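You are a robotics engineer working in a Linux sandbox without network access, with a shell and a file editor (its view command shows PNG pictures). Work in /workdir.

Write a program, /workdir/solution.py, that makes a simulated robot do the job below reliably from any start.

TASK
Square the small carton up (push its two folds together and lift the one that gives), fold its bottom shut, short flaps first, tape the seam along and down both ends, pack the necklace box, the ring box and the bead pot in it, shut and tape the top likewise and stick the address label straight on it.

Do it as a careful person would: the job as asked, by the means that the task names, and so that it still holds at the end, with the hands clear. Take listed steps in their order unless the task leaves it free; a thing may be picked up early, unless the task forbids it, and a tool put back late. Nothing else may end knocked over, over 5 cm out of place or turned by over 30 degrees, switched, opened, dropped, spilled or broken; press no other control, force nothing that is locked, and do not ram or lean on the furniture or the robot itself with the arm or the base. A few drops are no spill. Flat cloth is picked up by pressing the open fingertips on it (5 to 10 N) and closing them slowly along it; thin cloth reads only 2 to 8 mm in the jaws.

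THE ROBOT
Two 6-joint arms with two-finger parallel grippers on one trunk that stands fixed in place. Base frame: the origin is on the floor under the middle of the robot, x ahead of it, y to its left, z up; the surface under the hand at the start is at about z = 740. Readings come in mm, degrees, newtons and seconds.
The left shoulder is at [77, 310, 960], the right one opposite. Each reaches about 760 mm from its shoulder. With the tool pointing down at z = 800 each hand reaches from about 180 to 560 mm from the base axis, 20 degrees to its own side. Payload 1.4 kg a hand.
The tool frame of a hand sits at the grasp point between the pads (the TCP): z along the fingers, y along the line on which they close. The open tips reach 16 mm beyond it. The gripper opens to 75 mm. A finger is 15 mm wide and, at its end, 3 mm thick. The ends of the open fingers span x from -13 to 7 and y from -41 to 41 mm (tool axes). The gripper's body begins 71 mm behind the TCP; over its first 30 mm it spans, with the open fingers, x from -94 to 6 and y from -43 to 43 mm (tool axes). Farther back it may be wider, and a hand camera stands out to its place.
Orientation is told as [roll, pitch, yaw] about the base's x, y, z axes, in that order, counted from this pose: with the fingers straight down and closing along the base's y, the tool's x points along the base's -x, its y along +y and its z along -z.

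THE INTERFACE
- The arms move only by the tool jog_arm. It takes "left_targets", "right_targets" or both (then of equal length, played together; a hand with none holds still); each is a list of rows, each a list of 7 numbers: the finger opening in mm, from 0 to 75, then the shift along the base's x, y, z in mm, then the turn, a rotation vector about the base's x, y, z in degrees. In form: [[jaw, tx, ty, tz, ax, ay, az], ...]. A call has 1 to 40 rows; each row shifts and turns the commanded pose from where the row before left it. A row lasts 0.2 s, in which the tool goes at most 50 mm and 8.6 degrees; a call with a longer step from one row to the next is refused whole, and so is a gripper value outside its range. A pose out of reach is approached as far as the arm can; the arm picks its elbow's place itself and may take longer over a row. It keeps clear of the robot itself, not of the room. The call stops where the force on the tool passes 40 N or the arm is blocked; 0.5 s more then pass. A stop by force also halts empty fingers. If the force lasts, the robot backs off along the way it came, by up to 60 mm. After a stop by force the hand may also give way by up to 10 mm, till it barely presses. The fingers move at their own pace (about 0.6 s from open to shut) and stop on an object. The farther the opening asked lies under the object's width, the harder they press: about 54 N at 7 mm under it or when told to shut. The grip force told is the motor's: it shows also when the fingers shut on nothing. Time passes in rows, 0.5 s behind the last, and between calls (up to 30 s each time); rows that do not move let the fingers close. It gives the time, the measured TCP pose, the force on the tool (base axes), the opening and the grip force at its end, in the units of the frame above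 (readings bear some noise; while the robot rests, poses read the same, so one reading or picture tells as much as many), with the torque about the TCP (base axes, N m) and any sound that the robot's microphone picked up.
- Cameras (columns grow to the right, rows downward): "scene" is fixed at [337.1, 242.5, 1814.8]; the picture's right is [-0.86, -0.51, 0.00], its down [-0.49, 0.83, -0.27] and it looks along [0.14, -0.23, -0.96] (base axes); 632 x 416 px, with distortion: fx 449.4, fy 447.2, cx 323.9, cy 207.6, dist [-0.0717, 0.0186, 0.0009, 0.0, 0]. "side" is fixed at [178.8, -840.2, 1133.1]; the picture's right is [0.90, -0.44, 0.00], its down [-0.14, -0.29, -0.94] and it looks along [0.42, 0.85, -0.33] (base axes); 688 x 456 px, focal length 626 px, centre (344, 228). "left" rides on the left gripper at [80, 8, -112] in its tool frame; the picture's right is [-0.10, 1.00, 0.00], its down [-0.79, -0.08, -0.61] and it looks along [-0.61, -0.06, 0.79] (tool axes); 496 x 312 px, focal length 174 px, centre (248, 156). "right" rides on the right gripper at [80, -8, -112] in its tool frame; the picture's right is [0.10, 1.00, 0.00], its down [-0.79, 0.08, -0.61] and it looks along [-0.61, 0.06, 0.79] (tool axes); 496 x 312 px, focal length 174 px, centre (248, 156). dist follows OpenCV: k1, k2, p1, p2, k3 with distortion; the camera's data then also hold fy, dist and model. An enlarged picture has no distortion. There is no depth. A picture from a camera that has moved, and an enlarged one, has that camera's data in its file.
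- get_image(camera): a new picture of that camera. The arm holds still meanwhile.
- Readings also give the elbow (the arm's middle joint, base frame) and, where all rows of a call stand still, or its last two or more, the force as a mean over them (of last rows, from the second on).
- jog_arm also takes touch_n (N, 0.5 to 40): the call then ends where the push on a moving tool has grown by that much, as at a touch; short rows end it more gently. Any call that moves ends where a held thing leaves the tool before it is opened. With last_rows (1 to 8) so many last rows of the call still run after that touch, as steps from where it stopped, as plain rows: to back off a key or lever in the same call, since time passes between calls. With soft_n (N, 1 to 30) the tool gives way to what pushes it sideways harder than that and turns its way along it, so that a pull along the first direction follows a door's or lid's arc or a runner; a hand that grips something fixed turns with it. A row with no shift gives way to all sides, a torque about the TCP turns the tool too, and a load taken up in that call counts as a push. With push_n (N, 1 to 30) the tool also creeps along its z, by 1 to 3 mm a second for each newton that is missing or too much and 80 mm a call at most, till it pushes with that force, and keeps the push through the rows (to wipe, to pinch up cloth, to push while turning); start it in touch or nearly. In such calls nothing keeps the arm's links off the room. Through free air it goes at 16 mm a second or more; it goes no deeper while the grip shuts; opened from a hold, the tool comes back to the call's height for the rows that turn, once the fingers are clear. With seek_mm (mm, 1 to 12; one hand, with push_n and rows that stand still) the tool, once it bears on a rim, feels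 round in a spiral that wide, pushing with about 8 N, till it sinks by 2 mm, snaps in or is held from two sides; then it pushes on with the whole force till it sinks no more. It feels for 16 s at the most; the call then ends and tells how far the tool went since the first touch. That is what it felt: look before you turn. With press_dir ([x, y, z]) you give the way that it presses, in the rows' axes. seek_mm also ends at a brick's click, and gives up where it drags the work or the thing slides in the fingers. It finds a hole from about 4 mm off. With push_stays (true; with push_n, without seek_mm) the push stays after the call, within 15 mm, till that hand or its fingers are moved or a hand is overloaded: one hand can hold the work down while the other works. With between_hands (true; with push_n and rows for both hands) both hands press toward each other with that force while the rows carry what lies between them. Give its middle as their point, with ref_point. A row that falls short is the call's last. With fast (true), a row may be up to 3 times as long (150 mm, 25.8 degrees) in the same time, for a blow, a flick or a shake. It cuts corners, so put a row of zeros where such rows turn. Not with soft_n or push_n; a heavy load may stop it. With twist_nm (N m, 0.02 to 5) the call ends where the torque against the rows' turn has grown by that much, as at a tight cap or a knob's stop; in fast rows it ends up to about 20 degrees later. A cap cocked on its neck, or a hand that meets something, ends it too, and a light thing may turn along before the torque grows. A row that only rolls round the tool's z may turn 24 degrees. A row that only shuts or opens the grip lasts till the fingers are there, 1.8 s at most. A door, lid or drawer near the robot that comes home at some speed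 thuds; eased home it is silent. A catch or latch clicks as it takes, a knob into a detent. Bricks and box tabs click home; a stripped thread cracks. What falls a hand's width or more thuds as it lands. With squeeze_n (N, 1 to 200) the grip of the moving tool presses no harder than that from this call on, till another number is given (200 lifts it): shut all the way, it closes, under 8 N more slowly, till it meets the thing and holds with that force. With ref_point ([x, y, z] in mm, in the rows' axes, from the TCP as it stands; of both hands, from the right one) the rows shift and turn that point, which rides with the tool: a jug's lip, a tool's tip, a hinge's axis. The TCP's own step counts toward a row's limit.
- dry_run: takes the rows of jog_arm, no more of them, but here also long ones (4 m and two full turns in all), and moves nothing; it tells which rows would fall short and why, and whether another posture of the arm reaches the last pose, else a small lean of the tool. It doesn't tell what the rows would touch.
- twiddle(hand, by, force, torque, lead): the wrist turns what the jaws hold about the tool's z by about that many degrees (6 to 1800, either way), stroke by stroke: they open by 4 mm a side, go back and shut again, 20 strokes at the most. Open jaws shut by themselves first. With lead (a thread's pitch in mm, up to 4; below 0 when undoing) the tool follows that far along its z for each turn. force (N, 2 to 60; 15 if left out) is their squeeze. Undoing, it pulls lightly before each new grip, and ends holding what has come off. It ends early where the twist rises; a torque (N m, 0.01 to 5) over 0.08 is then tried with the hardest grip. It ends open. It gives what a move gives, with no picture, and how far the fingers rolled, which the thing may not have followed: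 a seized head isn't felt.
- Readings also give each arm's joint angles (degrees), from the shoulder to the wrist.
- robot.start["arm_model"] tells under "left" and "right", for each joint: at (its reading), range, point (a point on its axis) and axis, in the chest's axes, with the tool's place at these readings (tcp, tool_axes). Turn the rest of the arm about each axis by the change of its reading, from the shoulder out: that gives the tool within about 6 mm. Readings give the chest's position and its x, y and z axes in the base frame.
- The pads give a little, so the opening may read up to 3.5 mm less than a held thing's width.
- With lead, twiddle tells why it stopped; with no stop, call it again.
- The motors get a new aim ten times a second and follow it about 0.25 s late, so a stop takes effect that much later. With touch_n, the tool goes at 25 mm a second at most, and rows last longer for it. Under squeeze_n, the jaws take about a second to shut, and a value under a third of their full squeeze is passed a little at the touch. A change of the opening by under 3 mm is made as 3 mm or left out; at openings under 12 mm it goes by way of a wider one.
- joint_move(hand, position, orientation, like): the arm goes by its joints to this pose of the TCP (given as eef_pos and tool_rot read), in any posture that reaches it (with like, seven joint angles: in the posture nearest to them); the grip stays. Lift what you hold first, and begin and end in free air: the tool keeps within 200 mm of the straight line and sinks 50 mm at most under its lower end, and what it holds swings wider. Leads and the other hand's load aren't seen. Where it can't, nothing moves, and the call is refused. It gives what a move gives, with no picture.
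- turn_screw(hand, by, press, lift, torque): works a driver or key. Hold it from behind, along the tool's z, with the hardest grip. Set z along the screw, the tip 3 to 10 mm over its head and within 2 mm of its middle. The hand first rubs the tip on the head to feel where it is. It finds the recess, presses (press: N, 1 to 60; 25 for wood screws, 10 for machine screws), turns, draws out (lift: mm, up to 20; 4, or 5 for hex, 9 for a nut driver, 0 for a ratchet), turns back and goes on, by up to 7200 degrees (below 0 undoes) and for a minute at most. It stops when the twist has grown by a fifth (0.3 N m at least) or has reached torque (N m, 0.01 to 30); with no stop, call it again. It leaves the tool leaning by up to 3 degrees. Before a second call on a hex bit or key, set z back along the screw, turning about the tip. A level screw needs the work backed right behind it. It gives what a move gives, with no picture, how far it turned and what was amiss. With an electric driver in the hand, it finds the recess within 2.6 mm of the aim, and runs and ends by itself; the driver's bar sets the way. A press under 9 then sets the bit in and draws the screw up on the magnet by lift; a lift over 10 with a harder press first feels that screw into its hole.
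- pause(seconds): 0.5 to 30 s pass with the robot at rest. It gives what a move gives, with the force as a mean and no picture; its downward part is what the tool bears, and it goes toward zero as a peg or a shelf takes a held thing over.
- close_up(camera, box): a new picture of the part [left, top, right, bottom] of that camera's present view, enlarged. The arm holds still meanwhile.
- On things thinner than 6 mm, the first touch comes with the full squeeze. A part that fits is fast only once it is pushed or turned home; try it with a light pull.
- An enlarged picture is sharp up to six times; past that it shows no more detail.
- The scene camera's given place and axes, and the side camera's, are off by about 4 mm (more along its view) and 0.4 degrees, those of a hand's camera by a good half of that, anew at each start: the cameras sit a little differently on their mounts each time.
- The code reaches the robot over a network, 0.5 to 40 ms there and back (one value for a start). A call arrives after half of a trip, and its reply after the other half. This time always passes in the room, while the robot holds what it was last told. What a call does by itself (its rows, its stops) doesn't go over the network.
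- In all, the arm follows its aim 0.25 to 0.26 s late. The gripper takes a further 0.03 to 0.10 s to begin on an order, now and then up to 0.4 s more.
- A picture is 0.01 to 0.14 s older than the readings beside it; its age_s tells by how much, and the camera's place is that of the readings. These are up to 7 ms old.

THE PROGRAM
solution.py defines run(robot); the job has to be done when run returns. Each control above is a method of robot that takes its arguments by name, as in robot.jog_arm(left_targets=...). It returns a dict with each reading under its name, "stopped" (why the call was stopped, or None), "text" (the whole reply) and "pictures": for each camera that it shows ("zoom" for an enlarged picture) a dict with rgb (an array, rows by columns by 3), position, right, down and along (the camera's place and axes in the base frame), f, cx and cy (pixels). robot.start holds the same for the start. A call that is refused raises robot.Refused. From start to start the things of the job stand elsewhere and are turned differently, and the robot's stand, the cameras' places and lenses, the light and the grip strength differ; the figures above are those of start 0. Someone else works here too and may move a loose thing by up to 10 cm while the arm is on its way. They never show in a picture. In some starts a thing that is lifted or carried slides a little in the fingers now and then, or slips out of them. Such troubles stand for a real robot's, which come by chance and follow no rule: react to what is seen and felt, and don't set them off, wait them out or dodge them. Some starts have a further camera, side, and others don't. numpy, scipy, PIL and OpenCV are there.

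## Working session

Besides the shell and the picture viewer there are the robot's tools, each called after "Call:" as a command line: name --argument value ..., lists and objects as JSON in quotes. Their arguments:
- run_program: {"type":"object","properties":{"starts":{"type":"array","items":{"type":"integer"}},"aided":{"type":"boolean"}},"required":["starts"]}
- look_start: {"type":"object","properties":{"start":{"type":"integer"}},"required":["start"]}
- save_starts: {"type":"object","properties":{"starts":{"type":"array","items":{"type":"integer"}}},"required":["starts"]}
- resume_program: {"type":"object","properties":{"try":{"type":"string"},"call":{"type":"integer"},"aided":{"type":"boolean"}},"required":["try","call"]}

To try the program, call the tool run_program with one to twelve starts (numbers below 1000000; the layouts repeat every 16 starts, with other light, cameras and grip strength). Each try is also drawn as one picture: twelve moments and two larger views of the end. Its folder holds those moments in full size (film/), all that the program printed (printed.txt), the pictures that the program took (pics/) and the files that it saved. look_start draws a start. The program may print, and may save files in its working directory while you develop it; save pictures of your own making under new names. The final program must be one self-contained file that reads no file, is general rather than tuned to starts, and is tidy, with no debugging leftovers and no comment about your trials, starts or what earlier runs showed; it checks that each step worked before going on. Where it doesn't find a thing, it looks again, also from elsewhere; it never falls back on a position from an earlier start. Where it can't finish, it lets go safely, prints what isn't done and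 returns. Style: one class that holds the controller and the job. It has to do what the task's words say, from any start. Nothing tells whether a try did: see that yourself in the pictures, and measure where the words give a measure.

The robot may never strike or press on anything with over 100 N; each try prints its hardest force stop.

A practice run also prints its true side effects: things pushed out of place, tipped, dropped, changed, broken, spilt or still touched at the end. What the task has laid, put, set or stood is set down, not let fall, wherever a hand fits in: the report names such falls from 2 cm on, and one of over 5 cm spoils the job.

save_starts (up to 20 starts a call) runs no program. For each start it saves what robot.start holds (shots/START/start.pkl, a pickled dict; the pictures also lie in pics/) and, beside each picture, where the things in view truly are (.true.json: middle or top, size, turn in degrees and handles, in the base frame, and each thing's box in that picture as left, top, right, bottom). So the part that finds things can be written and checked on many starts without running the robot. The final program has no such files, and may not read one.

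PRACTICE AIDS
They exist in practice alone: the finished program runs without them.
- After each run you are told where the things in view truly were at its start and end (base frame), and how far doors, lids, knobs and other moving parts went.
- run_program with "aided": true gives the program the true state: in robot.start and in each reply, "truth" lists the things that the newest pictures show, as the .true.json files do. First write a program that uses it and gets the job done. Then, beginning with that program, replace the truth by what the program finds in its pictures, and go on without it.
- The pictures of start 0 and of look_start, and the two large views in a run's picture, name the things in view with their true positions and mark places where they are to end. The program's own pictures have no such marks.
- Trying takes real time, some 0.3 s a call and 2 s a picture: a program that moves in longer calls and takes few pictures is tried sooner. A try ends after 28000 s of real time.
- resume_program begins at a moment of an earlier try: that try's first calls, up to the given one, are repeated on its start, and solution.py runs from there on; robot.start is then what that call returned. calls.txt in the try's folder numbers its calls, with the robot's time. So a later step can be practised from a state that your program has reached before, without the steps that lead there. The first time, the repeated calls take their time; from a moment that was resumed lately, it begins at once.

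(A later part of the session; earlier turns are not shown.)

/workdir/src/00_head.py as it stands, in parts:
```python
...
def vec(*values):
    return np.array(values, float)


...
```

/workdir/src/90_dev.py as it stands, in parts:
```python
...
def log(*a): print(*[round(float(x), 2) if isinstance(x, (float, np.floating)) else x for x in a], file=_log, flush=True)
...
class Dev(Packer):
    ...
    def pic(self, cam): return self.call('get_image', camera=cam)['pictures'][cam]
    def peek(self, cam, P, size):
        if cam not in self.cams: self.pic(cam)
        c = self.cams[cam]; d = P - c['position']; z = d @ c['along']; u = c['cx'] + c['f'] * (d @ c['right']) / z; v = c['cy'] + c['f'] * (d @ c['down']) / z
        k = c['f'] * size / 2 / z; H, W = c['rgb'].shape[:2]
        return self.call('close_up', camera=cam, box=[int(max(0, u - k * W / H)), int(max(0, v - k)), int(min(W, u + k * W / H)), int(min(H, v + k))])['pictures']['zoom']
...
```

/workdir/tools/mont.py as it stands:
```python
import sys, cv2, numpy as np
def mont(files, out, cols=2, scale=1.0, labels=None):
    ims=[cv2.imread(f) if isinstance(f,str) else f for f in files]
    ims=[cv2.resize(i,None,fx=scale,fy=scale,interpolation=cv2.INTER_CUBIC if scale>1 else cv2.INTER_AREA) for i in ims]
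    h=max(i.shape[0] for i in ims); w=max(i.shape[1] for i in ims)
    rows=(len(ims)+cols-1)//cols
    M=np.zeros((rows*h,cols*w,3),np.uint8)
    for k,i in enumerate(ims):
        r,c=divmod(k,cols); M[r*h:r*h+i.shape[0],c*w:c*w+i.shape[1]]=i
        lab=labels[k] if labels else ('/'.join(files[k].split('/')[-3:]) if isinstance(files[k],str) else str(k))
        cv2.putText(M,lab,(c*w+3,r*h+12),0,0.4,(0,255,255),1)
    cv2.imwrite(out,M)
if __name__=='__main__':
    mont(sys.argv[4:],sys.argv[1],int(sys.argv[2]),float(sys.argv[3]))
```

```bash
cd /workdir; cat src/90_dev.py; cat mk.sh lg.sh; cat dev/r.py dev/a.py dev/go.py; cat tools/fake.py; cat dev/g8.py dev/g9.py
```

```text
# ======================================================================== development only
import os, pickle, json, warnings, time, traceback
warnings.simplefilter('ignore')
np.set_printoptions(precision=1, suppress=True, linewidth=200)
_log = open('log.txt', 'w')
def log(*a): print(*[round(float(x), 2) if isinstance(x, (float, np.floating)) else x for x in a], file=_log, flush=True)
class _P(pickle.Pickler):
    def persistent_id(self, o):
        if isinstance(o, type) and globals().get(o.__name__) is o and o.__module__ == Packer.__module__: return o.__name__
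class _U(pickle.Unpickler):
    def persistent_load(self, n): return globals()[n]
VERBOSE = [False]; STOP = [None]; TRACE = [None]
class Halt(Exception): pass
class Dev(Packer):
    def __init__(self, robot):
        self.n = 0; self.truth = {}; self.cams = dict(robot.start.get('pictures') or {}); self.offset = None; self.misfit = 0
        if 'scene' not in self.cams: robot.start['pictures'] = {'scene': None}
        super().__init__(robot); self.note(robot.start)
    def note(self, r):
        for t in r.get('truth') or []: self.truth[t['name']] = dict(t, n=self.n)
    def call(self, name, **kw):
        self.n += 1; r = super().call(name, **kw); self.note(r)
        if name == 'get_image': self.cams[kw['camera']] = r['pictures'][kw['camera']]
        if name == 'jog_arm':
            for l in r['text'].split('\n'):
                if l and not l.startswith(('time_s', 'left_', 'right_', 'chest', 'truth', 'stops so far')) and 'joints allow' not in l: log(f'   !#{self.n}', l[:230])
        return r
    def move(self, left=None, right=None, **kw):
        for h, ws in (('left', left), ('right', right)):
            for w in ([] if ws is None else [ws] if isinstance(ws, Way) else ws):
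                q = self.joints(h, w); sl = leeway(h, q)
                if sl < 0.5: log(f'   IK#{self.n+1}', h, w.p, q, round(sl, 1))
        try: return super().move(left, right, **kw)
        finally:
            if VERBOSE[0]: self.show(hands=[h for h, w in (('left', left), ('right', right)) if w is not None])
            names = [f.name for f in traceback.extract_stack()]
            if TRACE[0] in names and not {'travel', *TRACE[1:]} & set(names): self.trace(f'#{self.n}')
    def show(self, tag='', hands=SIDE):
        for h in hands:
            p, R = self.pose(h); w = self.way[h]
            log(f"#{self.n} {tag} {h[0]} tip={self.tip(h)} err={p+R@TIP-w.p-w.R@TIP} dr={np.linalg.norm(turn_vector(R@w.R.T)):.1f} F={-np.array(self.read[h+'_ft_force'])} want={w.force} w={self.read[h+'_width']} q={joints_for(h,*self.reading(h)).round()}")
    def pic(self, cam): return self.call('get_image', camera=cam)['pictures'][cam]
    def peek(self, cam, P, size):
        if cam not in self.cams: self.pic(cam)
        c = self.cams[cam]; d = P - c['position']; z = d @ c['along']; u = c['cx'] + c['f'] * (d @ c['right']) / z; v = c['cy'] + c['f'] * (d @ c['down']) / z
        k = c['f'] * size / 2 / z; H, W = c['rgb'].shape[:2]
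        return self.call('close_up', camera=cam, box=[int(max(0, u - k * W / H)), int(max(0, v - k)), int(min(W, u + k * W / H)), int(min(H, v + k))])['pictures']['zoom']
    def ang(self):
        T = self.truth; g = lambda n: T.get('small carton ' + n, {}).get('now'); r = lambda e: ' '.join(str(None if g(x + e) is None else round(g(x + e))) for x in ('left', 'right', 'front', 'back'))
        return f"wall {g('left wall')} bot {r(' bottom flap')} top {r(' top flap')}"
    def save(self, name, **kw):
        _P(open(f'/workdir/ck/{name}.pkl', 'wb')).dump(({k: v for k, v in self.__dict__.items() if k not in ('robot', 'last')}, kw))
    def restore(self, name):
        d, kw = _U(open(f'/workdir/ck/{name}.pkl', 'rb')).load(); self.__dict__.update(d); g = self.poses.get('tape gun')
        if g is not None and len(g) == 3: self.know('tape gun', (*g, 0, 0))
        if self.gun_home is not None and len(self.gun_home) == 3: self.gun_home = vec(*self.gun_home, 0, 0)
        return kw
    def true_frame(self):
        T = {k[13:]: np.array(t['centre']) for k, t in self.truth.items() if k.startswith('small carton') and 'centre' in t and t['n'] == self.n}
        P = {k[13:]: np.array(t['pivot']) for k, t in self.truth.items() if k.endswith('flap') and t['n'] == self.n}
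        M = {'': (0, 0, -71.7), 'back wall': (0, 0, 71.7), 'left wall': (-101.7, 0, 0), 'right wall': (101.7, 0, 0)}
        a = [M[k] for k in M if k in T]; b = [T[k] for k in M if k in T]
        for k, p in P.items():
            s, e, _ = k.split(); m = M['' if s == 'front' else s + ' wall']; a.append((m[0], (47 if s in ('left', 'right') else 50.5) * (1 if e == 'top' else -1), m[2])); b.append(p)
        assert len(a) > 3
        a, b = np.array(a, float), np.array(b, float); R = Rotation.align_vectors(b - b.mean(0), a - a.mean(0))[0].as_matrix()
        return b.mean(0) - R @ a.mean(0), R[:, 0], R[:, 1]
    def measure_flat(self):
        super().measure_flat(); t = self.truth.get('small carton'); p = self.poses['flat carton']
        if t and self.offset is None: self.offset = (vec(*t['centre'][:2], 0), p - vec(*t['centre'][:2], nearest(t['yaw'], p[2], 180)))
    def true(self, name):
        t = self.truth[name]; o, d = self.offset
        return o + turn(Z, d[2]) @ (vec(*t['centre']) - o) + vec(*d[:2], 0), t.get('yaw', 0) + d[2]
    def overview(self, *a):
        v = super().overview(*a); self.last = v; return v
    def look(self, cam):
        v = super().look(cam); self.last = v; return v
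    def trace(self, tag, *a):
        self.peek('side' if 'side' in self.cams else 'scene', self.things.get('carton', self.things.get('flat carton'))[0].p + Z * 20, 400)
        log(tag, self.ang(), *[self.tip(h) for h in SIDE], [(round(norm(self.asked[h][0]-self.reading(h)[0])), round(norm(vec(*self.read[h+'_ft_force'])))) for h in SIDE], *[np.array(x) for x in a])
    def trace_label(self, tag, *a):
        if 'address label' not in self.truth: return
        t = self.truth['address label']; p, yaw = self.true('address label'); o, ex, f = self.frame()
        if t['n'] == self.n: log(f'#{self.n}', tag, (p - self.rim()) @ np.column_stack([ex, f, Z]), nearest(yaw + 90 - self.poses['carton'][2], 0, 180), t['tilt'], t['foot_top_z'], *a)
    def note_tape(self, tag, r):
        F = -vec(*self.read['right_ft_force']) - 4.7 * Z; _, ex, f = self.frame()
        log(f'      t#{self.n}', tag, r, 'F', vec(F @ ex, F @ f, F[2]))
    def measure(self):
        try: super().measure()
        finally:
            try:
                p, ex, up = self.true_frame(); o, d = self.offset; T = turn(Z, d[2]); t = vec(*(o + T @ (p - o) + vec(*d[:2], 0))[:2], nearest(heading(T @ ex), -60, 180))
            except Exception: t = ''
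            log(f'   m#{self.n} {self.misfit:.2f}', self.poses.get('carton', vec()).round().astype(int), t, self.ang())
            v = self.last; pickle.dump((tuple(v._replace(red=v.red.astype(np.float16), yellow=v.yellow.astype(np.float16), light=v.light.astype(np.float16))), dict(self.poses), dict(self.truth), self.top), open(f'v{self.n:03d}.pkl', 'wb'))
    def next_step(self):
        s = super().next_step(); self.save(f'{os.path.basename(os.getcwd())[:3]}_{start_no()}_{self.n}')
        log(f"STEP #{self.n} {self.read['time_s']:.0f}s", s and s[0])
        if s and STOP[0] and STOP[0] in s[0]: raise Halt()
        return s
    def attempt(self, action):
        def logged():
            try: action()
            except (Trouble, self.robot.Refused) as e:
                log(f'TROUBLE #{self.n}', e, [f'{f.name}:{f.lineno}' for f in traceback.extract_tb(e.__traceback__)][1:])
                if STOP[0] == 'trouble': raise Halt()
                raise
        return super().attempt(logged)
def start_no(): return os.getcwd().split('start')[-1]
def run(robot):
    c = Dev(robot); t = time.process_time()
    try: main(c, start_no())
    except Halt: pass
    except Exception as e: log(*[f'{f.name}:{f.lineno}' for f in traceback.extract_tb(e.__traceback__)], repr(e)[:300]); print('FAILED', repr(e)[:150])
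    log('END cpu', time.process_time() - t)
#!/bin/bash
cd /workdir; cat src/[0-8]*.py src/90_dev.py "$@" > solution.py; mkdir -p /tmp/mk; cd /tmp/mk; python3 -c "import runpy; runpy.run_path('/workdir/solution.py')" && (python3 -m pyflakes /workdir/solution.py 2>/dev/null | grep -i undefined; echo built)
#!/bin/bash
# lg.sh run [exclude-regex]
cd /workdir; for r in runs/$1_start*; do echo "== $r"; grep -v 't#' $r/log.txt | grep -vE "^confirm [0-9]{1,2}$|heard: rip$|${2:-^zzz}" | awk '/IK#/{if(!(($1) in s)){s[$1]=1;print};next}{print}' | cut -c1-190; done
def main(c,n):
    c.restore(CK[n]); c.__dict__.setdefault("creased",set()); c.adrift=set(ADRIFT); c.work()
ADRIFT=[]
CK={'82':'137_82_167','83':'137_83_229','86':'137_86_202'}
STOP[0]='roll the'
def main(c,n):
    c.work()
exec(open('/workdir/tools/env.py').read())
import traceback, pickle, json, time
log=lambda *a:print(*a) if 'via' in str(a[0]) else None
class FakeRobot:
    class Refused(Exception): pass
    def __init__(s,n):
        s.start=pickle.load(open(f'/workdir/shots/{n}/start.pkl','rb')); s.r={k:v for k,v in s.start.items() if k!='pictures'}; s.n=0; s.rows=0
    def jog_arm(s,left_targets=None,right_targets=None,**kw):
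        s.n+=1
        for h,rows in (('left',left_targets),('right',right_targets)):
            if rows is None: continue
            assert 1<=len(rows)<=40
            p=np.array(s.r[h+'_eef_pos'],float); R=Rotation.from_euler('xyz',s.r[h+'_tool_rot'],degrees=True).as_matrix()
            for r in rows:
                assert norm(vec(*r[1:4]))<=50 and norm(vec(*r[4:]))<=8.6 and 0<=r[0]<=75,r
                p=p+r[1:4]; R=turn(r[4:])@R
            s.r[h+'_eef_pos']=p; s.r[h+'_tool_rot']=Rotation.from_matrix(R).as_euler('xyz',degrees=True); s.r[h+'_width']=max(rows[-1][0],getattr(s,'thick',0))
        s.rows+=len(left_targets or right_targets)
        return dict(s.r,text='',stopped=None)
class Fake(Packer):
    def __init__(s,n):
        super().__init__(FakeRobot(n)); d=json.load(open(f'/workdir/shots/{n}/pics/000_scene.true.json')); s.T={t['name']:t for t in (d if isinstance(d,list) else d['things'])}
        for cam in ('side','left','right'):
            try: d=json.load(open(f'/workdir/shots/{n}/pics/000_{cam}.true.json'))
            except Exception: continue
            for t in (d if isinstance(d,list) else d['things']): s.T.setdefault(t['name'],t)
        s.top=np.array([[250,-800],[1000,-800],[1000,560],[250,560]],np.float32)
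        P=lambda k:(*s.T[k]['centre'][:2],s.T[k]['yaw'])
        for k,name in (('red tape gun','tape gun'),('small carton','flat carton'),*[(g,g) for g in GOODS]):
            if k in s.T: s.know(name,(*P(k),*KINDS[name].rests[0]))
            elif name=='tape gun': s.know(name,(520,-520,5,0,0))
            elif name=='flat carton': s.know(name,{8:(475,-180,-90),11:(419,-271,-63)}.get(n%16,(450,-150,-90)))
            else: pass
        x,y,yaw=P('address label'); s.label=(x,y,yaw); s.know('feeder',(*(vec(x,y,0)-38*level(yaw-90))[:2],yaw)); s.gun_home=s.poses.get('tape gun'); s.least=99
    def trace(s,*a): pass
    def anchor(s,h): s.adrift.discard(h)
    def reading(s,h): return s.command(h,s.way[h]._replace(force=NONE,torque=NONE)) if h in s.way else super().reading(h)
    trace_label=note_tape=confirm=trace
    def survey(s):
        s.find_label(); s.surveyed=True; sweep=grid(np.linspace(-106,106,9),np.linspace(-75,150,8),(50,)); s.rolling=max(ROLLING,key=lambda place:min(s.gap(placed([sweep],*place)[0],FIXED),45))
    def measure(s):
        if 'flat carton' in s.poses: s.know('flat carton',None)
    def packed_in(s,name): s.packed[name]=NONE; return True
    def find_label(s): s.know("label",(*s.label[:2],s.label[2]+90)); return vec(*s.label[:2],815),s.label[2]+90
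    def label_stuck(s): return True
    def sight(s,*a): pass
    def next_step(s):
        r=super().next_step()
        if r: s.robot.thick=22 if 'tape' in r[0] and 'slide' not in r[0] else 0 if 'pack' in r[0] or 'square' in r[0] else 2; s.steps=getattr(s,'steps',[])+[r[0]]
        return r
    def look(s,c): return View(*[0]*8)
    def overview(s,*a): return View(*[0]*8)
    def locate(s,name,views,guess,*a,**k): return vec(*guess),0.05
    def measure_flat(s): pass
    def tip(s,h,at=TIP):
        p=super().tip(h,at)
        if at is NIB:
            l=s.tip('left'); return l+unit(p-l)*(337 if p[2]<800 else 320)
        return p
    def pick(s,hand,name,plan):
        s.robot.thick=21 if name=='tape gun' else size_of(name,s.poses[name])[1]-1; r=super().pick(hand,name,plan); s.robot.thick=22*(name=='tape gun'); return r
    def move(s,left=None,right=None,**kw):
        for h,ws in (('left',left),('right',right)):
            for w in ([] if ws is None else [ws] if isinstance(ws,Way) else ws):
                q=s.joints(h,w); sl=leeway(h,q); s.least=min(s.least,sl)
                fn=[f.name for f in traceback.extract_stack()]
                if 'travel' in fn: continue
                name=[n for n in fn if n not in ('move','go','settle','dab','run','let_go')][-1]+('T' if s.seams else '')+h[0]
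                d=s.__dict__.setdefault('stat',{}).setdefault(name,[99,99,'',0,0,0]); c1,c0=s.command(h,w),s.command(h,w._replace(force=NONE,torque=NONE)); d[4]=max(d[4],round(norm(turn_vector(c1[1]@c0[1].T)))); d[5]=np.maximum(d[5],np.abs(joints_for(h,*c1)-joints_for(h,*c0)).round()); d[3]=max(d[3],round(norm(s.command(h,w)[0]-s.command(h,w._replace(force=NONE,torque=NONE))[0])))
                d[0]=min(d[0],round(sl))
                pts=s.hand_points(h,*w[:3]); skip={'lift_gun':['tape gun'],'lay_gun':['tape gun'],'take_label':['label','feeder']}.get(name[:-1].rstrip('T'),[])
                for t in s.things:
                    if t in FIXED and t not in skip or t in GOODS and name[:4] not in ('pick','set_'):
                        g=s.gap(pts,[t])
                        if g<d[1]: d[1]=round(g); d[2]=t
        return super().move(left,right,**kw)
class _U(pickle.Unpickler):
    def persistent_load(self, n): return globals()[n]
def restored(name,n=2):
    c=Fake(n); d,kw=_U(open(f'/workdir/ck/{name}.pkl','rb')).load(); c.__dict__.update(d); c.robot.r=dict(c.read); return c

fit=lambda s,sh,g,sp:(vec(*g),0,0)
sample=lambda v,i,p:np.tile(vec(0,0,1,1,1,0,0),(len(p),1))
exec(open('/workdir/tools/fake.py').read())
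import sys
log=lambda *a:None
rng=np.random.default_rng(int(sys.argv[1]))
for k in range(14):
    c=Fake(14); c.know('flat carton',None); c.know('carton',(*TAPING,0,0,90,90,90,90,90)); c.gun_home=vec(500,-560,5,0,0); c.surveyed=True
    while True:
        g=vec(rng.uniform(380,680),rng.uniform(-620,-150),rng.uniform(-180,180),*KINDS['tape gun'].rests[k%4])
        c.know('tape gun',None)
        if c.vacant('tape gun',g,3) and np.vstack(gun(g))[:,0].max()<740: break
    c.know('tape gun',g); c.park(*SIDE); t=time.time(); out=[]
    try:
        for _ in range(5):
            what,act=c.next_step()
            if 'gun' not in what: break
            act(); c.park(*SIDE); out.append(c.poses['tape gun'].round().astype(int).tolist())
    except Trouble as e: out.append(str(e))
    print(g.round(),out,round(time.time()-t),round(c.least))
exec(open('/workdir/tools/fake.py').read())
c=Fake(14); c.know('flat carton',None); c.know('tape gun',None)
for g in ((458,-480),(560,-450),(600,-250),(680,-300)):
  print(g, 'yaw',list(range(-180,180,20)))
  for st in GUN_GRIPS:
    print(st,[round(max(c.gun_ease(c.gun_grip(*st,0,l),vec(*g,yaw,0,0)) for l in (0,))) for yaw in range(-180,180,20)],[round(max(c.gun_ease(c.gun_grip(*st,0,l),vec(*g,yaw,0,0)) for l in (15,-15,30,-30))) for yaw in range(-180,180,20)])
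```

```bash
cd /workdir; ls runs/141_start82 runs/141_start82/film runs/141_start82/pics | head -80; ./lg.sh 141_start82 | head -80
```

```text
runs/141_start82:
calls.txt
film
film.png
log.txt
pics
printed.txt
solution.py
v226.pkl
v238.pkl
v244.pkl
v250.pkl
v256.pkl
v262.pkl

runs/141_start82/film:
00_0s.png
01_27s.png
02_58s.png
03_84s.png
04_111s.png
05_142s.png
06_182s.png
07_230s.png
08_291s.png
09_365s.png
10_463s.png
11_551s.png

runs/141_start82/pics:
203_zoom.json
203_zoom.png
207_right.json
207_right.png
212_right.json
212_right.png
221_zoom.json
221_zoom.png
267_zoom.json
267_zoom.png
268_zoom.json
268_zoom.png
270_left.json
270_left.png
274_right.json
274_right.png
280_zoom.json
280_zoom.png
281_zoom.json
281_zoom.png
287_zoom.json
287_zoom.png
288_zoom.json
288_zoom.png
293_zoom.json
293_zoom.png
294_zoom.json
294_zoom.png
299_zoom.json
299_zoom.png
300_zoom.json
300_zoom.png
306_zoom.json
306_zoom.png
307_zoom.json
307_zoom.png
== runs/141_start82_start*grep: runs/141_start82_start*/log.txt: No such file or directory
```

```bash
cd /workdir; cut -c1-200 runs/141_start82/log.txt | head -90; echo; cut -c1-200 runs/143_start86/log.txt | head -70
```

```text
STEP #167 360s tape the bottom
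seen tape gun [ 550.6 -572.1   30.8    0.     0. ] 0.03
seen tape gun [ 550.6 -571.8   30.9    0.     0. ] 0.02
confirm 427
      t#185 [135. -46.  92.] -0.2 [135.1   0.4 -48.2] F [-0.5 -0.6 -1.3]
      t#186 [122. -46.  92.] -0.2 [127.    0.2 -47.4] F [-2.4  0.6 -0.2]
      t#187 [115.5 -46.   92. ] -0.1 [126.   -0.4 -46.8] F [-2.  -0.7 -1.4]
      t#188 [115.5 -46.   92.   -5. ] 0.4 [120.   -1.2 -47. ] F [-5.1 -0.2 -0.4]
      t#189 [115.5 -18.   90.   -5.   -1. ] 1.2 [119.1  -2.  -19.5] F [-5.9  0.5 -0.2]
      t#190 [119.1 -11.   88.   -3.5  -1. ] 0.9 [121.1   0.9 -11.3] F [-3.2  0.5  0.3]
      t#191 [119.1  -5.   88.   -3.   -1. ] 0.3 [121.8   1.3  -4.2] F [-2.4 -0.  -0.3]
      t#192 [119.1   0.   88.   -2.5  -1. ] -0.3 [121.9   1.5   0.6] F [-1.9 -1.6 -1.4]
      t#193 [119.1   4.   88.   -2.5  -1. ] -1.3 [121.4   2.6   4.4] F [-2.   0.5  0.1]
      t#194 [119.1   8.   88.   -2.5  -1. ] -2.6 [117.7   3.3  10.5] F [-1.9 -1.1 -1.9]
      t#195 [119.1  12.   88.   -2.5  -1. ] -4.0 [105.6   3.5  18.2] F [-0.8 -0.7 -0.9]
      t#196 [119.1  16.   88.   -2.5  -1. ] -2.8 [86.8 -3.1 18.2] F [-0.3  0.2  0.8]
      t#197 [86.8 12.  88.  -1.   4. ] -0.5 [73.2  1.2 17.1] F [-1.5  0.  -5.3]
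      t#198 [60. 12. 88. -1.  8.] -1.4 [56.9  2.3 16. ] F [-2.3 -1.  -9.1]
      t#201 [30. 12. 79. -1.  9.] -2.4 [27.9  2.6 15.8] F [ -1.3   0.4 -10.1]
      t#202 [ 0. 12. 70. -1.  9.] -4.0 [-3.2  3.9 16.4] F [-0.8 -0.3 -9.8]
      t#203 [-30.  12.  59.  -1.   9.] -0.9 [-19.3  -7.6  16.8] F [-1.9  0.1 -9.6]
      t#204 [-55.  12.  50.  -1.   9.] -0.3 [-53.3  -1.4  16.5] F [-0.7  0.1 -9.4]
      t#205 [-74.  12.  36.  -1.   7.] -2.3 [-80.9   4.8  15.9] F [-0.9  0.6 -9.2]
      t#206 [-82.  12.  36.  -1.   6.] -3.9 [-87.9   4.   16.5] F [-1.6 -1.2 -6.7]
      t#207 [-87.  12.  36.  -1.   6.] -4.9 [-92.1   2.7  16.4] F [-1.6  1.  -6. ]
      t#208 [-92.   12.   36.   -1.    4.5] -5.7 [-97.5   1.8  17. ] F [-0.6 -0.1 -4.7]
      t#209 [-97.   12.   36.   -1.    4.5] -4.2 [-116.4   -3.6   -8.1] F [ 1.4 -1.5 -0.9]
      t#210 [-115.5  -12.    36.     1.5    1. ] 1.5 [-116.    -3.9  -16.3] F [ 0.4  0.1 -2.3]
      t#211 [-115.5  -14.    36.     6.5    1. ] 3.8 [-108.3   -5.6  -14.9] F [ 4.8  0.2 -1.8]
      t#212 [-115.5  -29.    38.     6.5    1. ] 4.8 [-108.4   -2.4  -24.8] F [ 4.6 -0.  -1.8]
      t#213 [-115.5  -44.    42.     6.5    1. ] 5.6 [-107.3   -2.   -42.7] F [ 5.5 -0.4 -1. ]
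      t#214 [-115.5  -44.    55.     5.     1. ] 6.0 [-107.5   -1.1  -45.3] F [ 4.4 -0.6 -0.5]
      t#215 [-115.5  -44.    55. ] 4.2 [-117.4    4.6  -46.5] F [-0.5 -0.1 -0.9]
      t#216 [-145.  -44.   55.] 1.8 [-148.4    5.9  -43.5] F [-1.1  1.9  0.4]
   m#226 0.08 [ 469 -129  -34    0   -1   90   90   90   90    0]  wall None bot None None None None top None None None None
tape [  2   3   4   5   6   6   6   6   6 -25 -23 -21 -21 -21 -21 -21  -6   6   5   6   6   6   6   4   0]
tape [ 1 -1 -1 -1 -1 -1 -1 -1]
tape [0 0 0 1 1 0 0 0]
TROUBLE #233 the tape doesn't cover the seam and both ends ['tape:1754']
   m#238 0.08 [ 469 -129  -34    0   -2   90   90   90   90    0]  wall None bot None None None None top None None None None
moved tape gun [ 567.2 -570.4   30.7    0.     0. ] 0.12
STEP #239 508s slide the carton to where it can tape the bottom
TROUBLE #239 the right arm can't reach its goal ['slide:1477', 'carry:1468', 'approach:724', 'travel:711', 'path:673']
   m#244 0.08 [ 469 -129  -34    0   -1   90   90   90   90    0]  wall None bot None None None None top None None None None
STEP #245 519s slide the carton to where it can tape the bottom
TROUBLE #245 the right arm can't reach its goal ['slide:1477', 'carry:1468', 'approach:724', 'travel:711', 'path:673']
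   m#250 0.08 [ 469 -129  -34    0    0   90   90   90   90    0]  wall None bot None None None None top None None None None
STEP #251 529s slide the carton to where it can tape the bottom
TROUBLE #251 the right arm can't reach its goal ['slide:1477', 'carry:1468', 'approach:724', 'travel:711', 'path:673']
   m#256 0.07 [ 469 -129  -34    0   -1   90   90   90   90    0]  wall None bot None None None None top None None None None
STEP #257 540s slide the carton to where it can tape the bottom
TROUBLE #257 the right arm can't reach its goal ['slide:1477', 'carry:1468', 'approach:724', 'travel:711', 'path:673']
   m#262 0.08 [ 469 -128  -34    0   -1   90   90   90   90    0]  wall None bot None None None None top None None None None
STEP #263 551s slide the carton to where it can tape the bottom
END cpu 19.15

STEP #202 455s tape the bottom
seen tape gun [ 446.  -558.3   20.3    0.     0. ] 0.03
seen tape gun [ 446.1 -558.2   20.2    0.     0. ] 0.03
confirm 0
      t#219 [135. -46.  92.] -0.2 [138.9   0.5 -43.3] F [-0.7 -0.3 -0.3]
      t#220 [122. -46.  92.] -0.6 [125.8   0.9 -44.7] F [-0.8 -0.3  0. ]
      t#221 [115.5 -46.   92. ] -1.5 [122.    2.4 -43.8] F [-1.5 -0.9  0. ]
   !#222 heard: rip
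      t#222 [115.5 -46.   92.   -5. ] -2.6 [117.3   2.8 -43.3] F [-5.9 -0.3 -0.5]
   !#223 heard: rip
      t#223 [115.5 -18.   90.   -5.   -1. ] -3.6 [117.2   2.4 -13.7] F [-5.3 -0.3  0.2]
      t#224 [117.2 -11.   88.   -3.5  -1. ] -4.7 [118.4   2.7  -3.6] F [-3.4 -0.8  0. ]
      t#225 [117.2  -5.   88.   -3.   -1. ] -5.7 [116.1   2.6   4.4] F [-2.7 -0.3 -2. ]
      t#226 [117.2   0.   88.   -2.5  -1. ] -6.1 [108.3   1.   11.2] F [-1.4  0.5 -1.6]
      t#227 [117.2   4.   88.   -2.5  -1. ] -5.8 [97.1 -0.8 14. ] F [ 0.   0.1 -0.6]
   !#228 heard: rip
      t#228 [97.1 12.  88.  -1.   4. ] 0.1 [86.9 -0.2 12.5] F [-0.9  0.5 -5.8]
   !#229 heard: rip
      t#229 [60. 12. 88. -1.  8.] 0.7 [54.  -1.5 11.6] F [-1.7 -0.7 -7.7]
   !#231 heard: rip
   !#232 heard: rip
      t#232 [30. 12. 79. -1.  9.] 1.0 [22.3 -0.7 12. ] F [ -1.9  -1.  -10.2]
   !#233 heard: rip, rip
      t#233 [ 0. 12. 70. -1.  9.] 0.3 [-5.7  1.8 12.3] F [-1.1 -0.5 -9.4]
   !#234 heard: rip, rip
      t#234 [-30.  12.  59.  -1.   9.] -0.7 [-34.5   2.4  12.3] F [-1.  -0.7 -8.2]
   !#235 heard: rip
      t#235 [-55.  12.  50.  -1.   9.] -1.3 [-60.6   1.4  12.5] F [-1.  -0.4 -9.8]
   !#236 heard: rip
      t#236 [-74.  12.  36.  -1.   7.] -2.0 [-79.1   1.6  12.9] F [ 0.1  0.3 -7.8]
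   !#237 heard: rip
      t#237 [-82.  12.  36.  -1.   6.] -2.7 [-85.6   1.9  13.5] F [-1.2  0.2 -5.6]
      t#238 [-87.  12.  36.  -1.   6.] -3.3 [-90.6   1.4  13.4] F [-1.7  1.  -5.8]
      t#239 [-92.  12.  36.  -1.   6.] -3.7 [-96.2   1.1  13.6] F [-0.4 -0.6 -5. ]
      t#240 [-97.   12.   36.   -1.    4.5] -4.5 [-116.5    2.    -0.6] F [ 0.   0.  -1.5]
      t#241 [-115.5  -12.    36.     1.5    1. ] 1.1 [-114.    -2.8  -13.9] F [ 0.4  0.  -2.1]
   !#242 heard: rip
      t#242 [-115.5  -14.    36.     6.5    1. ] 2.7 [-110.4   -4.   -13.9] F [ 4.5 -0.4 -1.8]
   !#243 heard: rip
      t#243 [-115.5  -29.    38.     6.5    1. ] 3.7 [-110.2   -2.5  -24. ] F [ 5.8 -0.6 -1.9]
      t#244 [-115.5  -44.    42.     6.5    1. ] 3.8 [-109.8   -0.2  -42.4] F [ 5.5  0.  -0.6]
   !#245 heard: rip, snap
      t#245 [-115.5  -44.    55.     5.     1. ] 3.7 [-111.6    0.3  -43.4] F [5.2 0.3 0.4]
      t#246 [-115.5  -44.    55. ] 1.3 [-116.8    5.9  -41.3] F [ 0.2  0.8 -0.3]
      t#247 [-145.  -44.   55.] 0.3 [-143.5    2.7  -40.7] F [-0.5 -0.2 -0.5]
   m#257 0.03 [ 438 -113  -39    0    1   90   90   90   90    0]  wall None bot None None None None top None None None None
tape [18 17 17 17 17 18 19 19 19 19 19 19 19 19 19 19 20 20 20 19 19 19 19 20 19]
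tape [23 23 23 23 23 22 23 23]
tape [16 17 16 15 14 15 15 15]
   m#265 0.03 [ 438 -112  -39    0    0   90   90   90   90    0]  wall None bot None None None None top None None None None
STEP #266 592s slide the carton to where it can roll the carton over
END cpu 4.92
```

```bash
cd /workdir; python3 tools/mont.py view/a.png 3 0.9 runs/141_start82/pics/{203_zoom,207_right,212_right,221_zoom,267_zoom,268_zoom}.png; cat runs/141_start82/printed.txt
```

```text
trouble: the tape doesn't cover the seam and both ends
trouble: the right arm can't reach its goal
trouble: the right arm can't reach its goal
trouble: the right arm can't reach its goal
trouble: the right arm can't reach its goal
Not done: slide the carton to where it can tape the bottom, and all that follows it.
```

View /workdir/view/a.png

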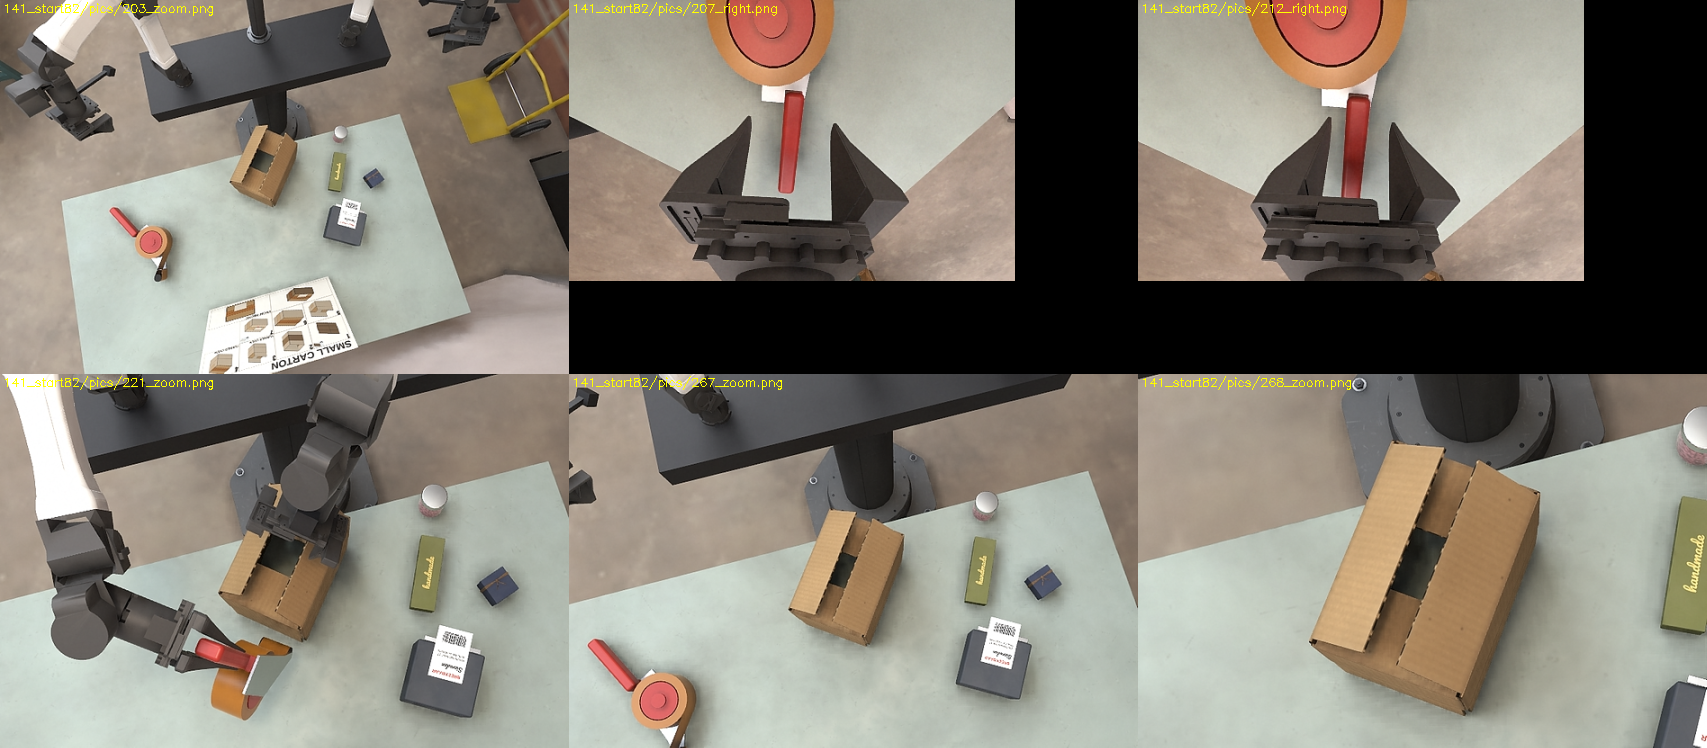

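```bash
cd /workdir; ls runs/143_start86/pics runs/142_start83/pics; cut -c1-200 runs/142_start83/log.txt | head -90; cat tools/replay.py
```

```text
runs/142_start83/pics:
269_zoom.json
269_zoom.png
273_right.json
273_right.png
277_right.json
277_right.png
286_zoom.json
286_zoom.png
330_zoom.json
330_zoom.png
331_zoom.json
331_zoom.png
334_left.json
334_left.png
337_right.json
337_right.png
343_zoom.json
343_zoom.png
344_zoom.json
344_zoom.png
348_right.json
348_right.png
350_right.json
350_right.png
355_right.json
355_right.png
371_zoom.json
371_zoom.png
372_zoom.json
372_zoom.png
373_zoom.json
373_zoom.png
374_zoom.json
374_zoom.png
375_zoom.json
375_zoom.png
380_zoom.json
380_zoom.png
381_zoom.json
381_zoom.png
386_zoom.json
386_zoom.png
387_zoom.json
387_zoom.png
392_zoom.json
392_zoom.png
393_zoom.json
393_zoom.png
399_zoom.json
399_zoom.png
400_zoom.json
400_zoom.png

runs/143_start86/pics:
240_zoom.json
240_zoom.png
243_right.json
243_right.png
247_right.json
247_right.png
256_zoom.json
256_zoom.png
299_zoom.json
299_zoom.png
300_zoom.json
300_zoom.png
302_left.json
302_left.png
306_right.json
306_right.png
308_zoom.json
308_zoom.png
309_zoom.json
309_zoom.png
STEP #229 503s tape the bottom
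seen tape gun [ 496.1 -565.5   30.7    0.     0. ] 0.02
seen tape gun [ 494.9 -566.7   30.6    0.     0. ] 0.02
confirm 0
      t#246 [135. -46.  92.] -0.0 [133.8   0.1 -47.1] F [-1.3 -0.2 -1.3]
      t#247 [122. -46.  92.] -0.1 [121.1   0.2 -46. ] F [-1.3 -1.2 -1.3]
      t#248 [115.5 -46.   92. ] -0.1 [118.8   0.1 -46.7] F [-0.8 -0.7 -1.1]
   !#249 heard: rip
      t#249 [115.5 -46.   92.   -5. ] -0.4 [113.6   0.6 -45.1] F [-4.8 -0.2 -0.2]
   !#250 heard: rip
      t#250 [115.5 -18.   90.   -5.   -1. ] -0.9 [113.3   1.3 -16.9] F [-5.9 -0.4  0.3]
   !#251 heard: rip
      t#251 [113.3 -11.   88.   -3.5  -1. ] -1.6 [114.9   1.9  -8. ] F [-0.3  1.1  1.7]
      t#252 [113.3  -5.   88.   -3.   -1. ] -2.1 [114.9   1.   -0.1] F [-2.1 -0.3  0.8]
      t#253 [113.3   0.   88.   -2.5  -1. ] -3.3 [109.2   3.    9.1] F [-2.3  0.2 -2.3]
      t#254 [113.3   4.   88.   -2.5  -1. ] -4.5 [104.6   3.1  13.2] F [-0.9  0.5 -2.1]
      t#255 [113.3   8.   88.   -2.5  -1. ] -4.4 [89.3 -0.2 15.8] F [-1.  -0.2 -2. ]
   !#256 heard: rip
      t#256 [89.3 12.  88.  -1.   4. ] -0.2 [77.1  0.5 14.7] F [-1.   0.9 -6.1]
   !#257 heard: rip
      t#257 [60. 12. 88. -1.  8.] 0.0 [58.5 -0.5 13.8] F [-1.6  0.1 -9.1]
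   !#260 heard: rip, rip
      t#260 [30. 12. 79. -1.  9.] -0.2 [28.1  0.5 13.7] F [ -1.8  -0.8 -10.3]
      t#261 [ 0. 12. 70. -1.  9.] -0.5 [ 2.1  0.8 14.2] F [ -2.7   0.5 -10. ]
      t#262 [-30.  12.  59.  -1.   9.] -1.1 [-33.5   1.6  14.6] F [ -1.5  -0.8 -10.1]
   !#263 heard: snap, rip
      t#263 [-55.  12.  50.  -1.   9.] -1.5 [-57.3   0.9  14.6] F [ -1.5  -0.3 -10.5]
   !#264 heard: rip
      t#264 [-74.  12.  36.  -1.   7.] -2.1 [-76.5   1.5  14.2] F [-0.5 -1.2 -9.1]
      t#265 [-82.  12.  36.  -1.   6.] -2.7 [-83.5   1.5  14.1] F [-0.9  0.1 -6.5]
   !#266 heard: rip
      t#266 [-87.  12.  36.  -1.   6.] -3.3 [-89.3   1.5  14.5] F [-1.1  0.2 -5.8]
      t#267 [-92.  12.  36.  -1.   6.] -3.9 [-95.8   1.6  14.5] F [-0.4  1.3 -6.4]
      t#268 [-97.   12.   36.   -1.    4.5] -4.8 [-100.6    2.3   14.5] F [-1.   1.2 -4.9]
      t#269 [-102.    12.    36.    -1.     4.5] -4.2 [-119.9   -1.6   -9. ] F [ 1.2 -2.  -1. ]
      t#270 [-115.5  -12.    36.     1.5    1. ] 0.3 [-116.1   -0.8  -13.1] F [-0.7 -0.1 -0.9]
   !#271 heard: rip
      t#271 [-115.5  -14.    36.     6.5    1. ] 1.3 [-112.2   -2.5  -11.3] F [ 4.7 -0.2 -1.1]
   !#272 heard: rip
      t#272 [-115.5  -29.    38.     6.5    1. ] 1.3 [-112.1   -0.1  -22.8] F [ 5.3  0.4 -2.8]
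      t#273 [-115.5  -44.    42.     6.5    1. ] 1.1 [-111.5    0.5  -39.6] F [ 5.6 -1.  -1.5]
   !#274 heard: rip, snap
      t#274 [-115.5  -44.    55.     5.     1. ] 0.6 [-113.9    1.2  -42.2] F [6.2 0.5 0.1]
      t#275 [-115.5  -44.    55. ] -1.1 [-118.8    4.4  -41.8] F [ 0.3  0.4 -0.9]
      t#276 [-145.  -44.   55.] -2.0 [-144.7    2.3  -39.9] F [-0.4  0.3 -0.3]
   m#286 0.03 [ 441 -110  -37    0    1   90   90   90   90    0]  wall None bot None None None None top None None None None
tape [10 11  9 10 10 11 10 10  0  1  1  0  0  0  4 13 14 14 15 15 15 16 17 16 16]
tape [27 25 22 21 27 25 20 21]
tape [14 14 14 14 14 13 13 13]
TROUBLE #293 the tape doesn't cover the seam and both ends ['tape:1754']
   m#298 0.03 [ 440 -111  -36    0    1   90   90   90   90    0]  wall None bot None None None None top None None None None
STEP #299 651s tape the bottom
seen tape gun [ 503.4 -570.2   32.9    0.     0. ] 0.02
seen tape gun [ 503.2 -570.3   33.1    0.     0. ] 0.02
seen tape gun [ 503.2 -570.4   33.     0.     0. ] 0.02
   !#315 heard: thud
   !#315 stopped in row 3 (right hand): the held thing left the tool; the commanded pose is now the measured one
TROUBLE #315 an arm was stopped (stopped in row 3 (right hand): the held thing left the tool; the commanded pose is now the measured one) ['tape:1734', 'tape_seam:1694', 'approach:724', 'travel:711', 
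   m#324 0.03 [399 -82 -40   0   1  90  90  90  90   0]  wall None bot None None None None top None None None None
STEP #325 702s find the tape gun
   m#327 0.03 [399 -82 -40   0   0  90  90  90  90   0]  wall None bot None None None None top None None None None
STEP #328 702s lay the tape gun ready
TROUBLE #328 the tape gun is out of reach ['move_gun:1654', 'lift_gun:1605', 'pick:1028', 'way:1602', 'plan:1652']
   m#333 0.03 [400 -82 -40   0   0  90  90  90  90   0]  wall None bot None None None None top None None None None
STEP #334 712s lay the tape gun ready
TROUBLE #334 the tape gun is out of reach ['move_gun:1654', 'lift_gun:1605', 'pick:1028', 'way:1602', 'plan:1652']
   m#339 0.03 [399 -83 -40   0  -1  90  90  90  90   0]  wall None bot None None None None top None None None None
STEP #340 720s lay the tape gun ready
TROUBLE #340 the tape gun is out of reach ['move_gun:1654', 'lift_gun:1605', 'pick:1028', 'way:1602', 'plan:1652']
   m#345 0.02 [399 -83 -40   0   0  90  90  90  90   0]  wall None bot None None None None top None None None None
STEP #346 728s lay the tape gun ready
TROUBLE #346 the tape gun is out of reach ['move_gun:1654', 'lift_gun:1605', 'pick:1028', 'way:1602', 'plan:1652']
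   m#351 0.03 [400 -83 -40   0   1  90  90  90  90   0]  wall None bot None None None None top None None None None
STEP #352 736s lay the tape gun ready
END cpu 9.24
exec(open('/workdir/tools/fake.py').read().split('class Fake(')[0])
import glob, os
class _U(pickle.Unpickler):
    def persistent_load(self, n): return globals()[n]
_S=pickle.load(open('/workdir/shots/0/start.pkl','rb'))
def _mount(h):
    c=Packer(FakeRobot(0)); p,R=c.reading(h); pic=_S['pictures'][h]
    return R.T@(np.array(pic['position'])-p), R.T@np.column_stack([pic[k] for k in ('right','down','along')])
MOUNT={h:_mount(h) for h in SIDE}
def picture(f):
    d=json.load(open(f[:-4]+'.json')); d['rgb']=cv2.imread(f)[...,::-1]; return d
def state(ck):
    c=Packer(FakeRobot(0)); d,kw=_U(open(f'/workdir/ck/{ck}.pkl','rb')).load(); c.__dict__.update(d); return c
def view_of(c,f,jaw=75):
    d=picture(f); cam=f[:-4].split('_')[-1]
    if cam in SIDE:
        m,M=MOUNT[cam]; R=np.column_stack([d[k] for k in ('right','down','along')])@M.T; u,_,v=np.linalg.svd(R); R=u@v
        c.read[cam+'_eef_pos']=np.array(d['position'])-R@m; c.read[cam+'_tool_rot']=Rotation.from_matrix(R@DOWN).as_euler('xyz',degrees=True); c.read[cam+'_width']=jaw
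    return c.view(cam if cam in SIDE else 'scene',d),d['rgb']
def numbered(run):
    """call number -> picture file"""
    calls=[int(l.split()[0]) for l in open(f'/workdir/runs/{run}/calls.txt') if l.split()[3] in ('get_image','close_up')]
    fs=[f for f in sorted(glob.glob(f'/workdir/runs/{run}/pics/*.png')) if not os.path.basename(f).startswith('000')]
    assert len(calls)==len(fs),(len(calls),len(fs))
    return dict(zip(calls,fs))
def cks(run): return sorted(int(f.split('_')[-1][:-4]) for f in glob.glob(f"/workdir/ck/{run.replace('start','')}_*.pkl"))
def before(run,n): return state(f"{run.replace('start','')}_{max(k for k in cks(run) if k<n)}")
def draw(rgb,view,parts,col=(255,255,0),k=1):
    out=rgb
    for part in parts: cv2.polylines(out,[cv2.convexHull(np.round((project(view,part)*k-0.5)*16).astype(np.int32))],True,col,1,cv2.LINE_AA,4)
    return out
def show(sight):
    v,m,kn=sight; return (np.dstack([m*kn,m*kn,m*kn+0.4*~kn])*255).clip(0,255).astype(np.uint8)
import sys; sys.path.insert(0,'/workdir/tools')
from mont import mont
_state=state
def state(ck):
    c=_state(ck); g=c.poses.get('tape gun')
    if g is not None and len(g)==3: c.know('tape gun',(*g,0,0))
    if c.gun_home is not None and len(c.gun_home)==3: c.gun_home=vec(*c.gun_home,0,0)
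    return c
```

```bash
cd /workdir; python3 tools/mont.py view/a.png 3 1.0 runs/141_start82/pics/221_zoom.png runs/142_start83/pics/{286_zoom,331_zoom,371_zoom,373_zoom}.png runs/143_start86/pics/256_zoom.png; sed -n '300,330p' runs/142_start83/calls.txt | cut -c1-200
```

```text
300 657.1 s jog_arm
301 660.6 s jog_arm
302 660.6 s get_image
303 661.8 s jog_arm
304 661.8 s get_image
305 663.1 s jog_arm
306 664.1 s jog_arm
307 665.0 s jog_arm
308 666.0 s jog_arm
309 666.0 s get_image
310 667.4 s jog_arm
311 671.5 s jog_arm
312 672.9 s jog_arm
313 674.6 s jog_arm
314 682.1 s jog_arm
315 683.5 s jog_arm
316 685.9 s jog_arm
317 687.2 s jog_arm
318 689.6 s jog_arm
319 691.1 s jog_arm
320 695.1 s jog_arm
321 695.9 s joint_move
322 701.6 s jog_arm
323 702.3 s joint_move
324 702.4 s close_up
325 702.6 s close_up
326 702.8 s close_up
327 704.0 s close_up
328 704.3 s close_up
329 706.9 s jog_arm
330 708.2 s jog_arm
```

View /workdir/view/a.png

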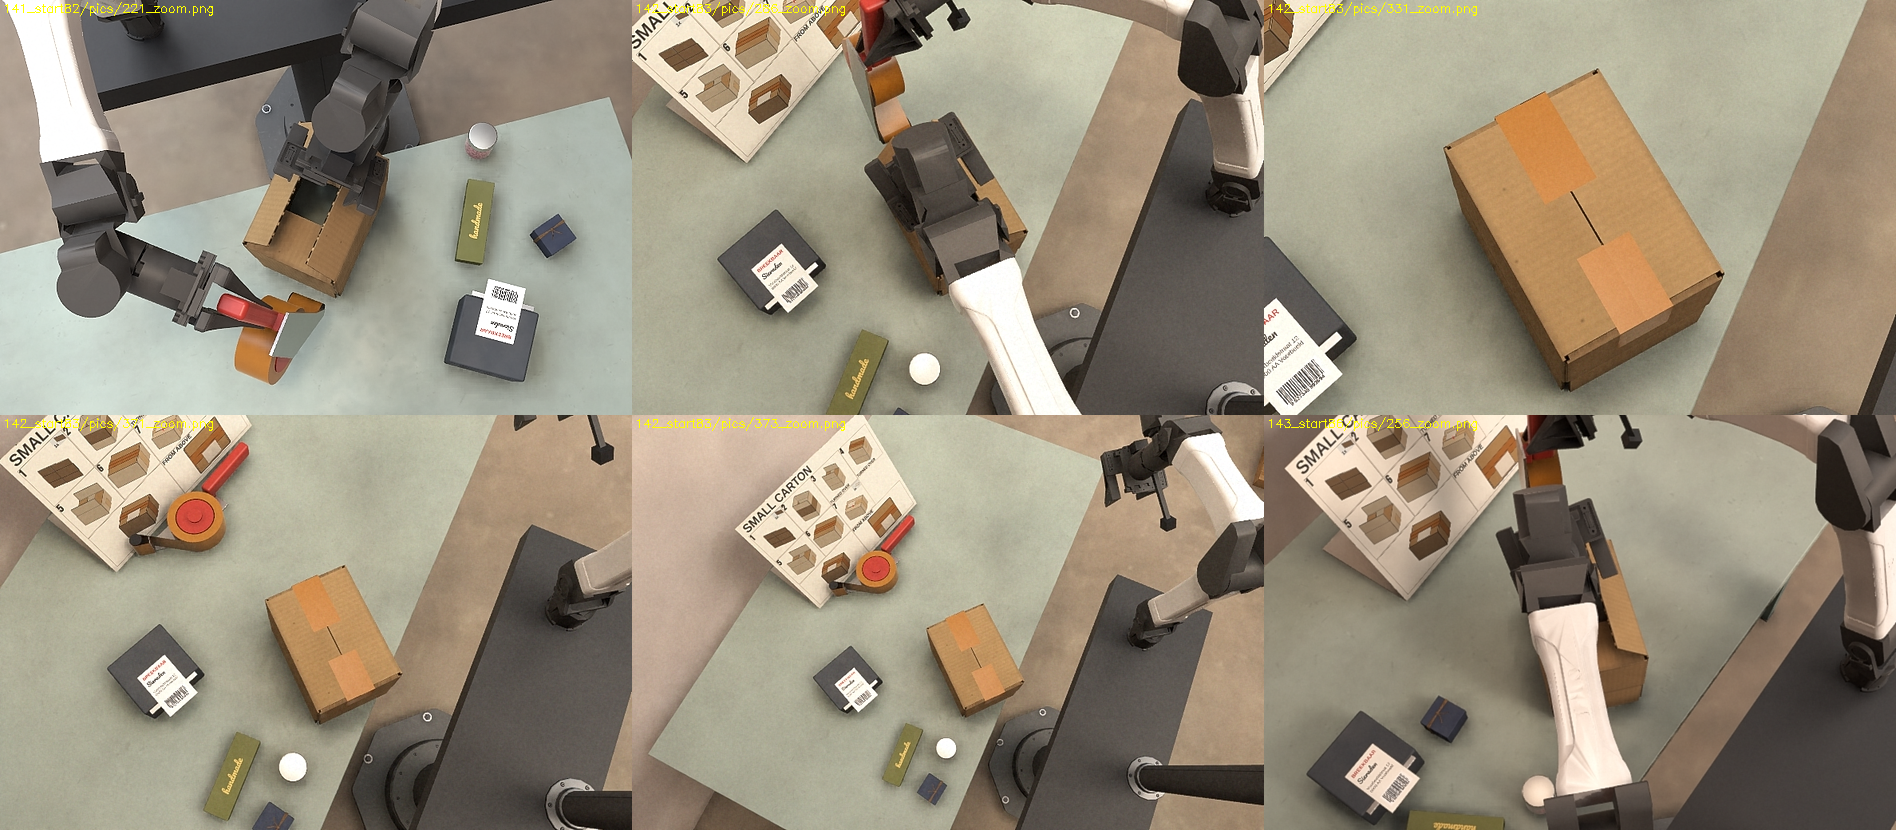

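```bash
cd /workdir; sed -n '166,192p' runs/141_start82/calls.txt | tr '\n' ';'; cat > dev/a.py <<'E'
def main(c,n):
    c.pic('right'); c.pic('scene')
    for k,t in c.truth.items():
        if 'gun' in k or 'tape' in k: log(k,t)
    log(c.read['right_eef_pos'],c.read['right_tool_rot'],c.read['right_width'])
    c.peek('scene',vec(540,-200,830),350)
    try: c.peek('side',vec(540,-200,830),350)
    except Exception as e: log(e)
E
./mk.sh dev/a.py
```

```text
166 359.5 s close_up;167 359.7 s close_up;168 365.4 s jog_arm;169 369.1 s jog_arm;170 369.1 s get_image;171 370.4 s jog_arm;172 371.4 s jog_arm;173 372.3 s jog_arm;174 373.2 s jog_arm;175 373.2 s get_image;176 374.6 s jog_arm;177 378.5 s jog_arm;178 379.8 s jog_arm;179 381.6 s jog_arm;180 389.1 s jog_arm;181 390.2 s jog_arm;182 391.0 s jog_arm;183 391.0 s close_up;184 396.8 s jog_arm;185 398.1 s jog_arm;186 399.2 s jog_arm;187 400.3 s jog_arm;188 402.3 s jog_arm;189 404.0 s jog_arm;190 405.3 s jog_arm;191 406.4 s jog_arm;192 407.5 s jog_arm;built
```

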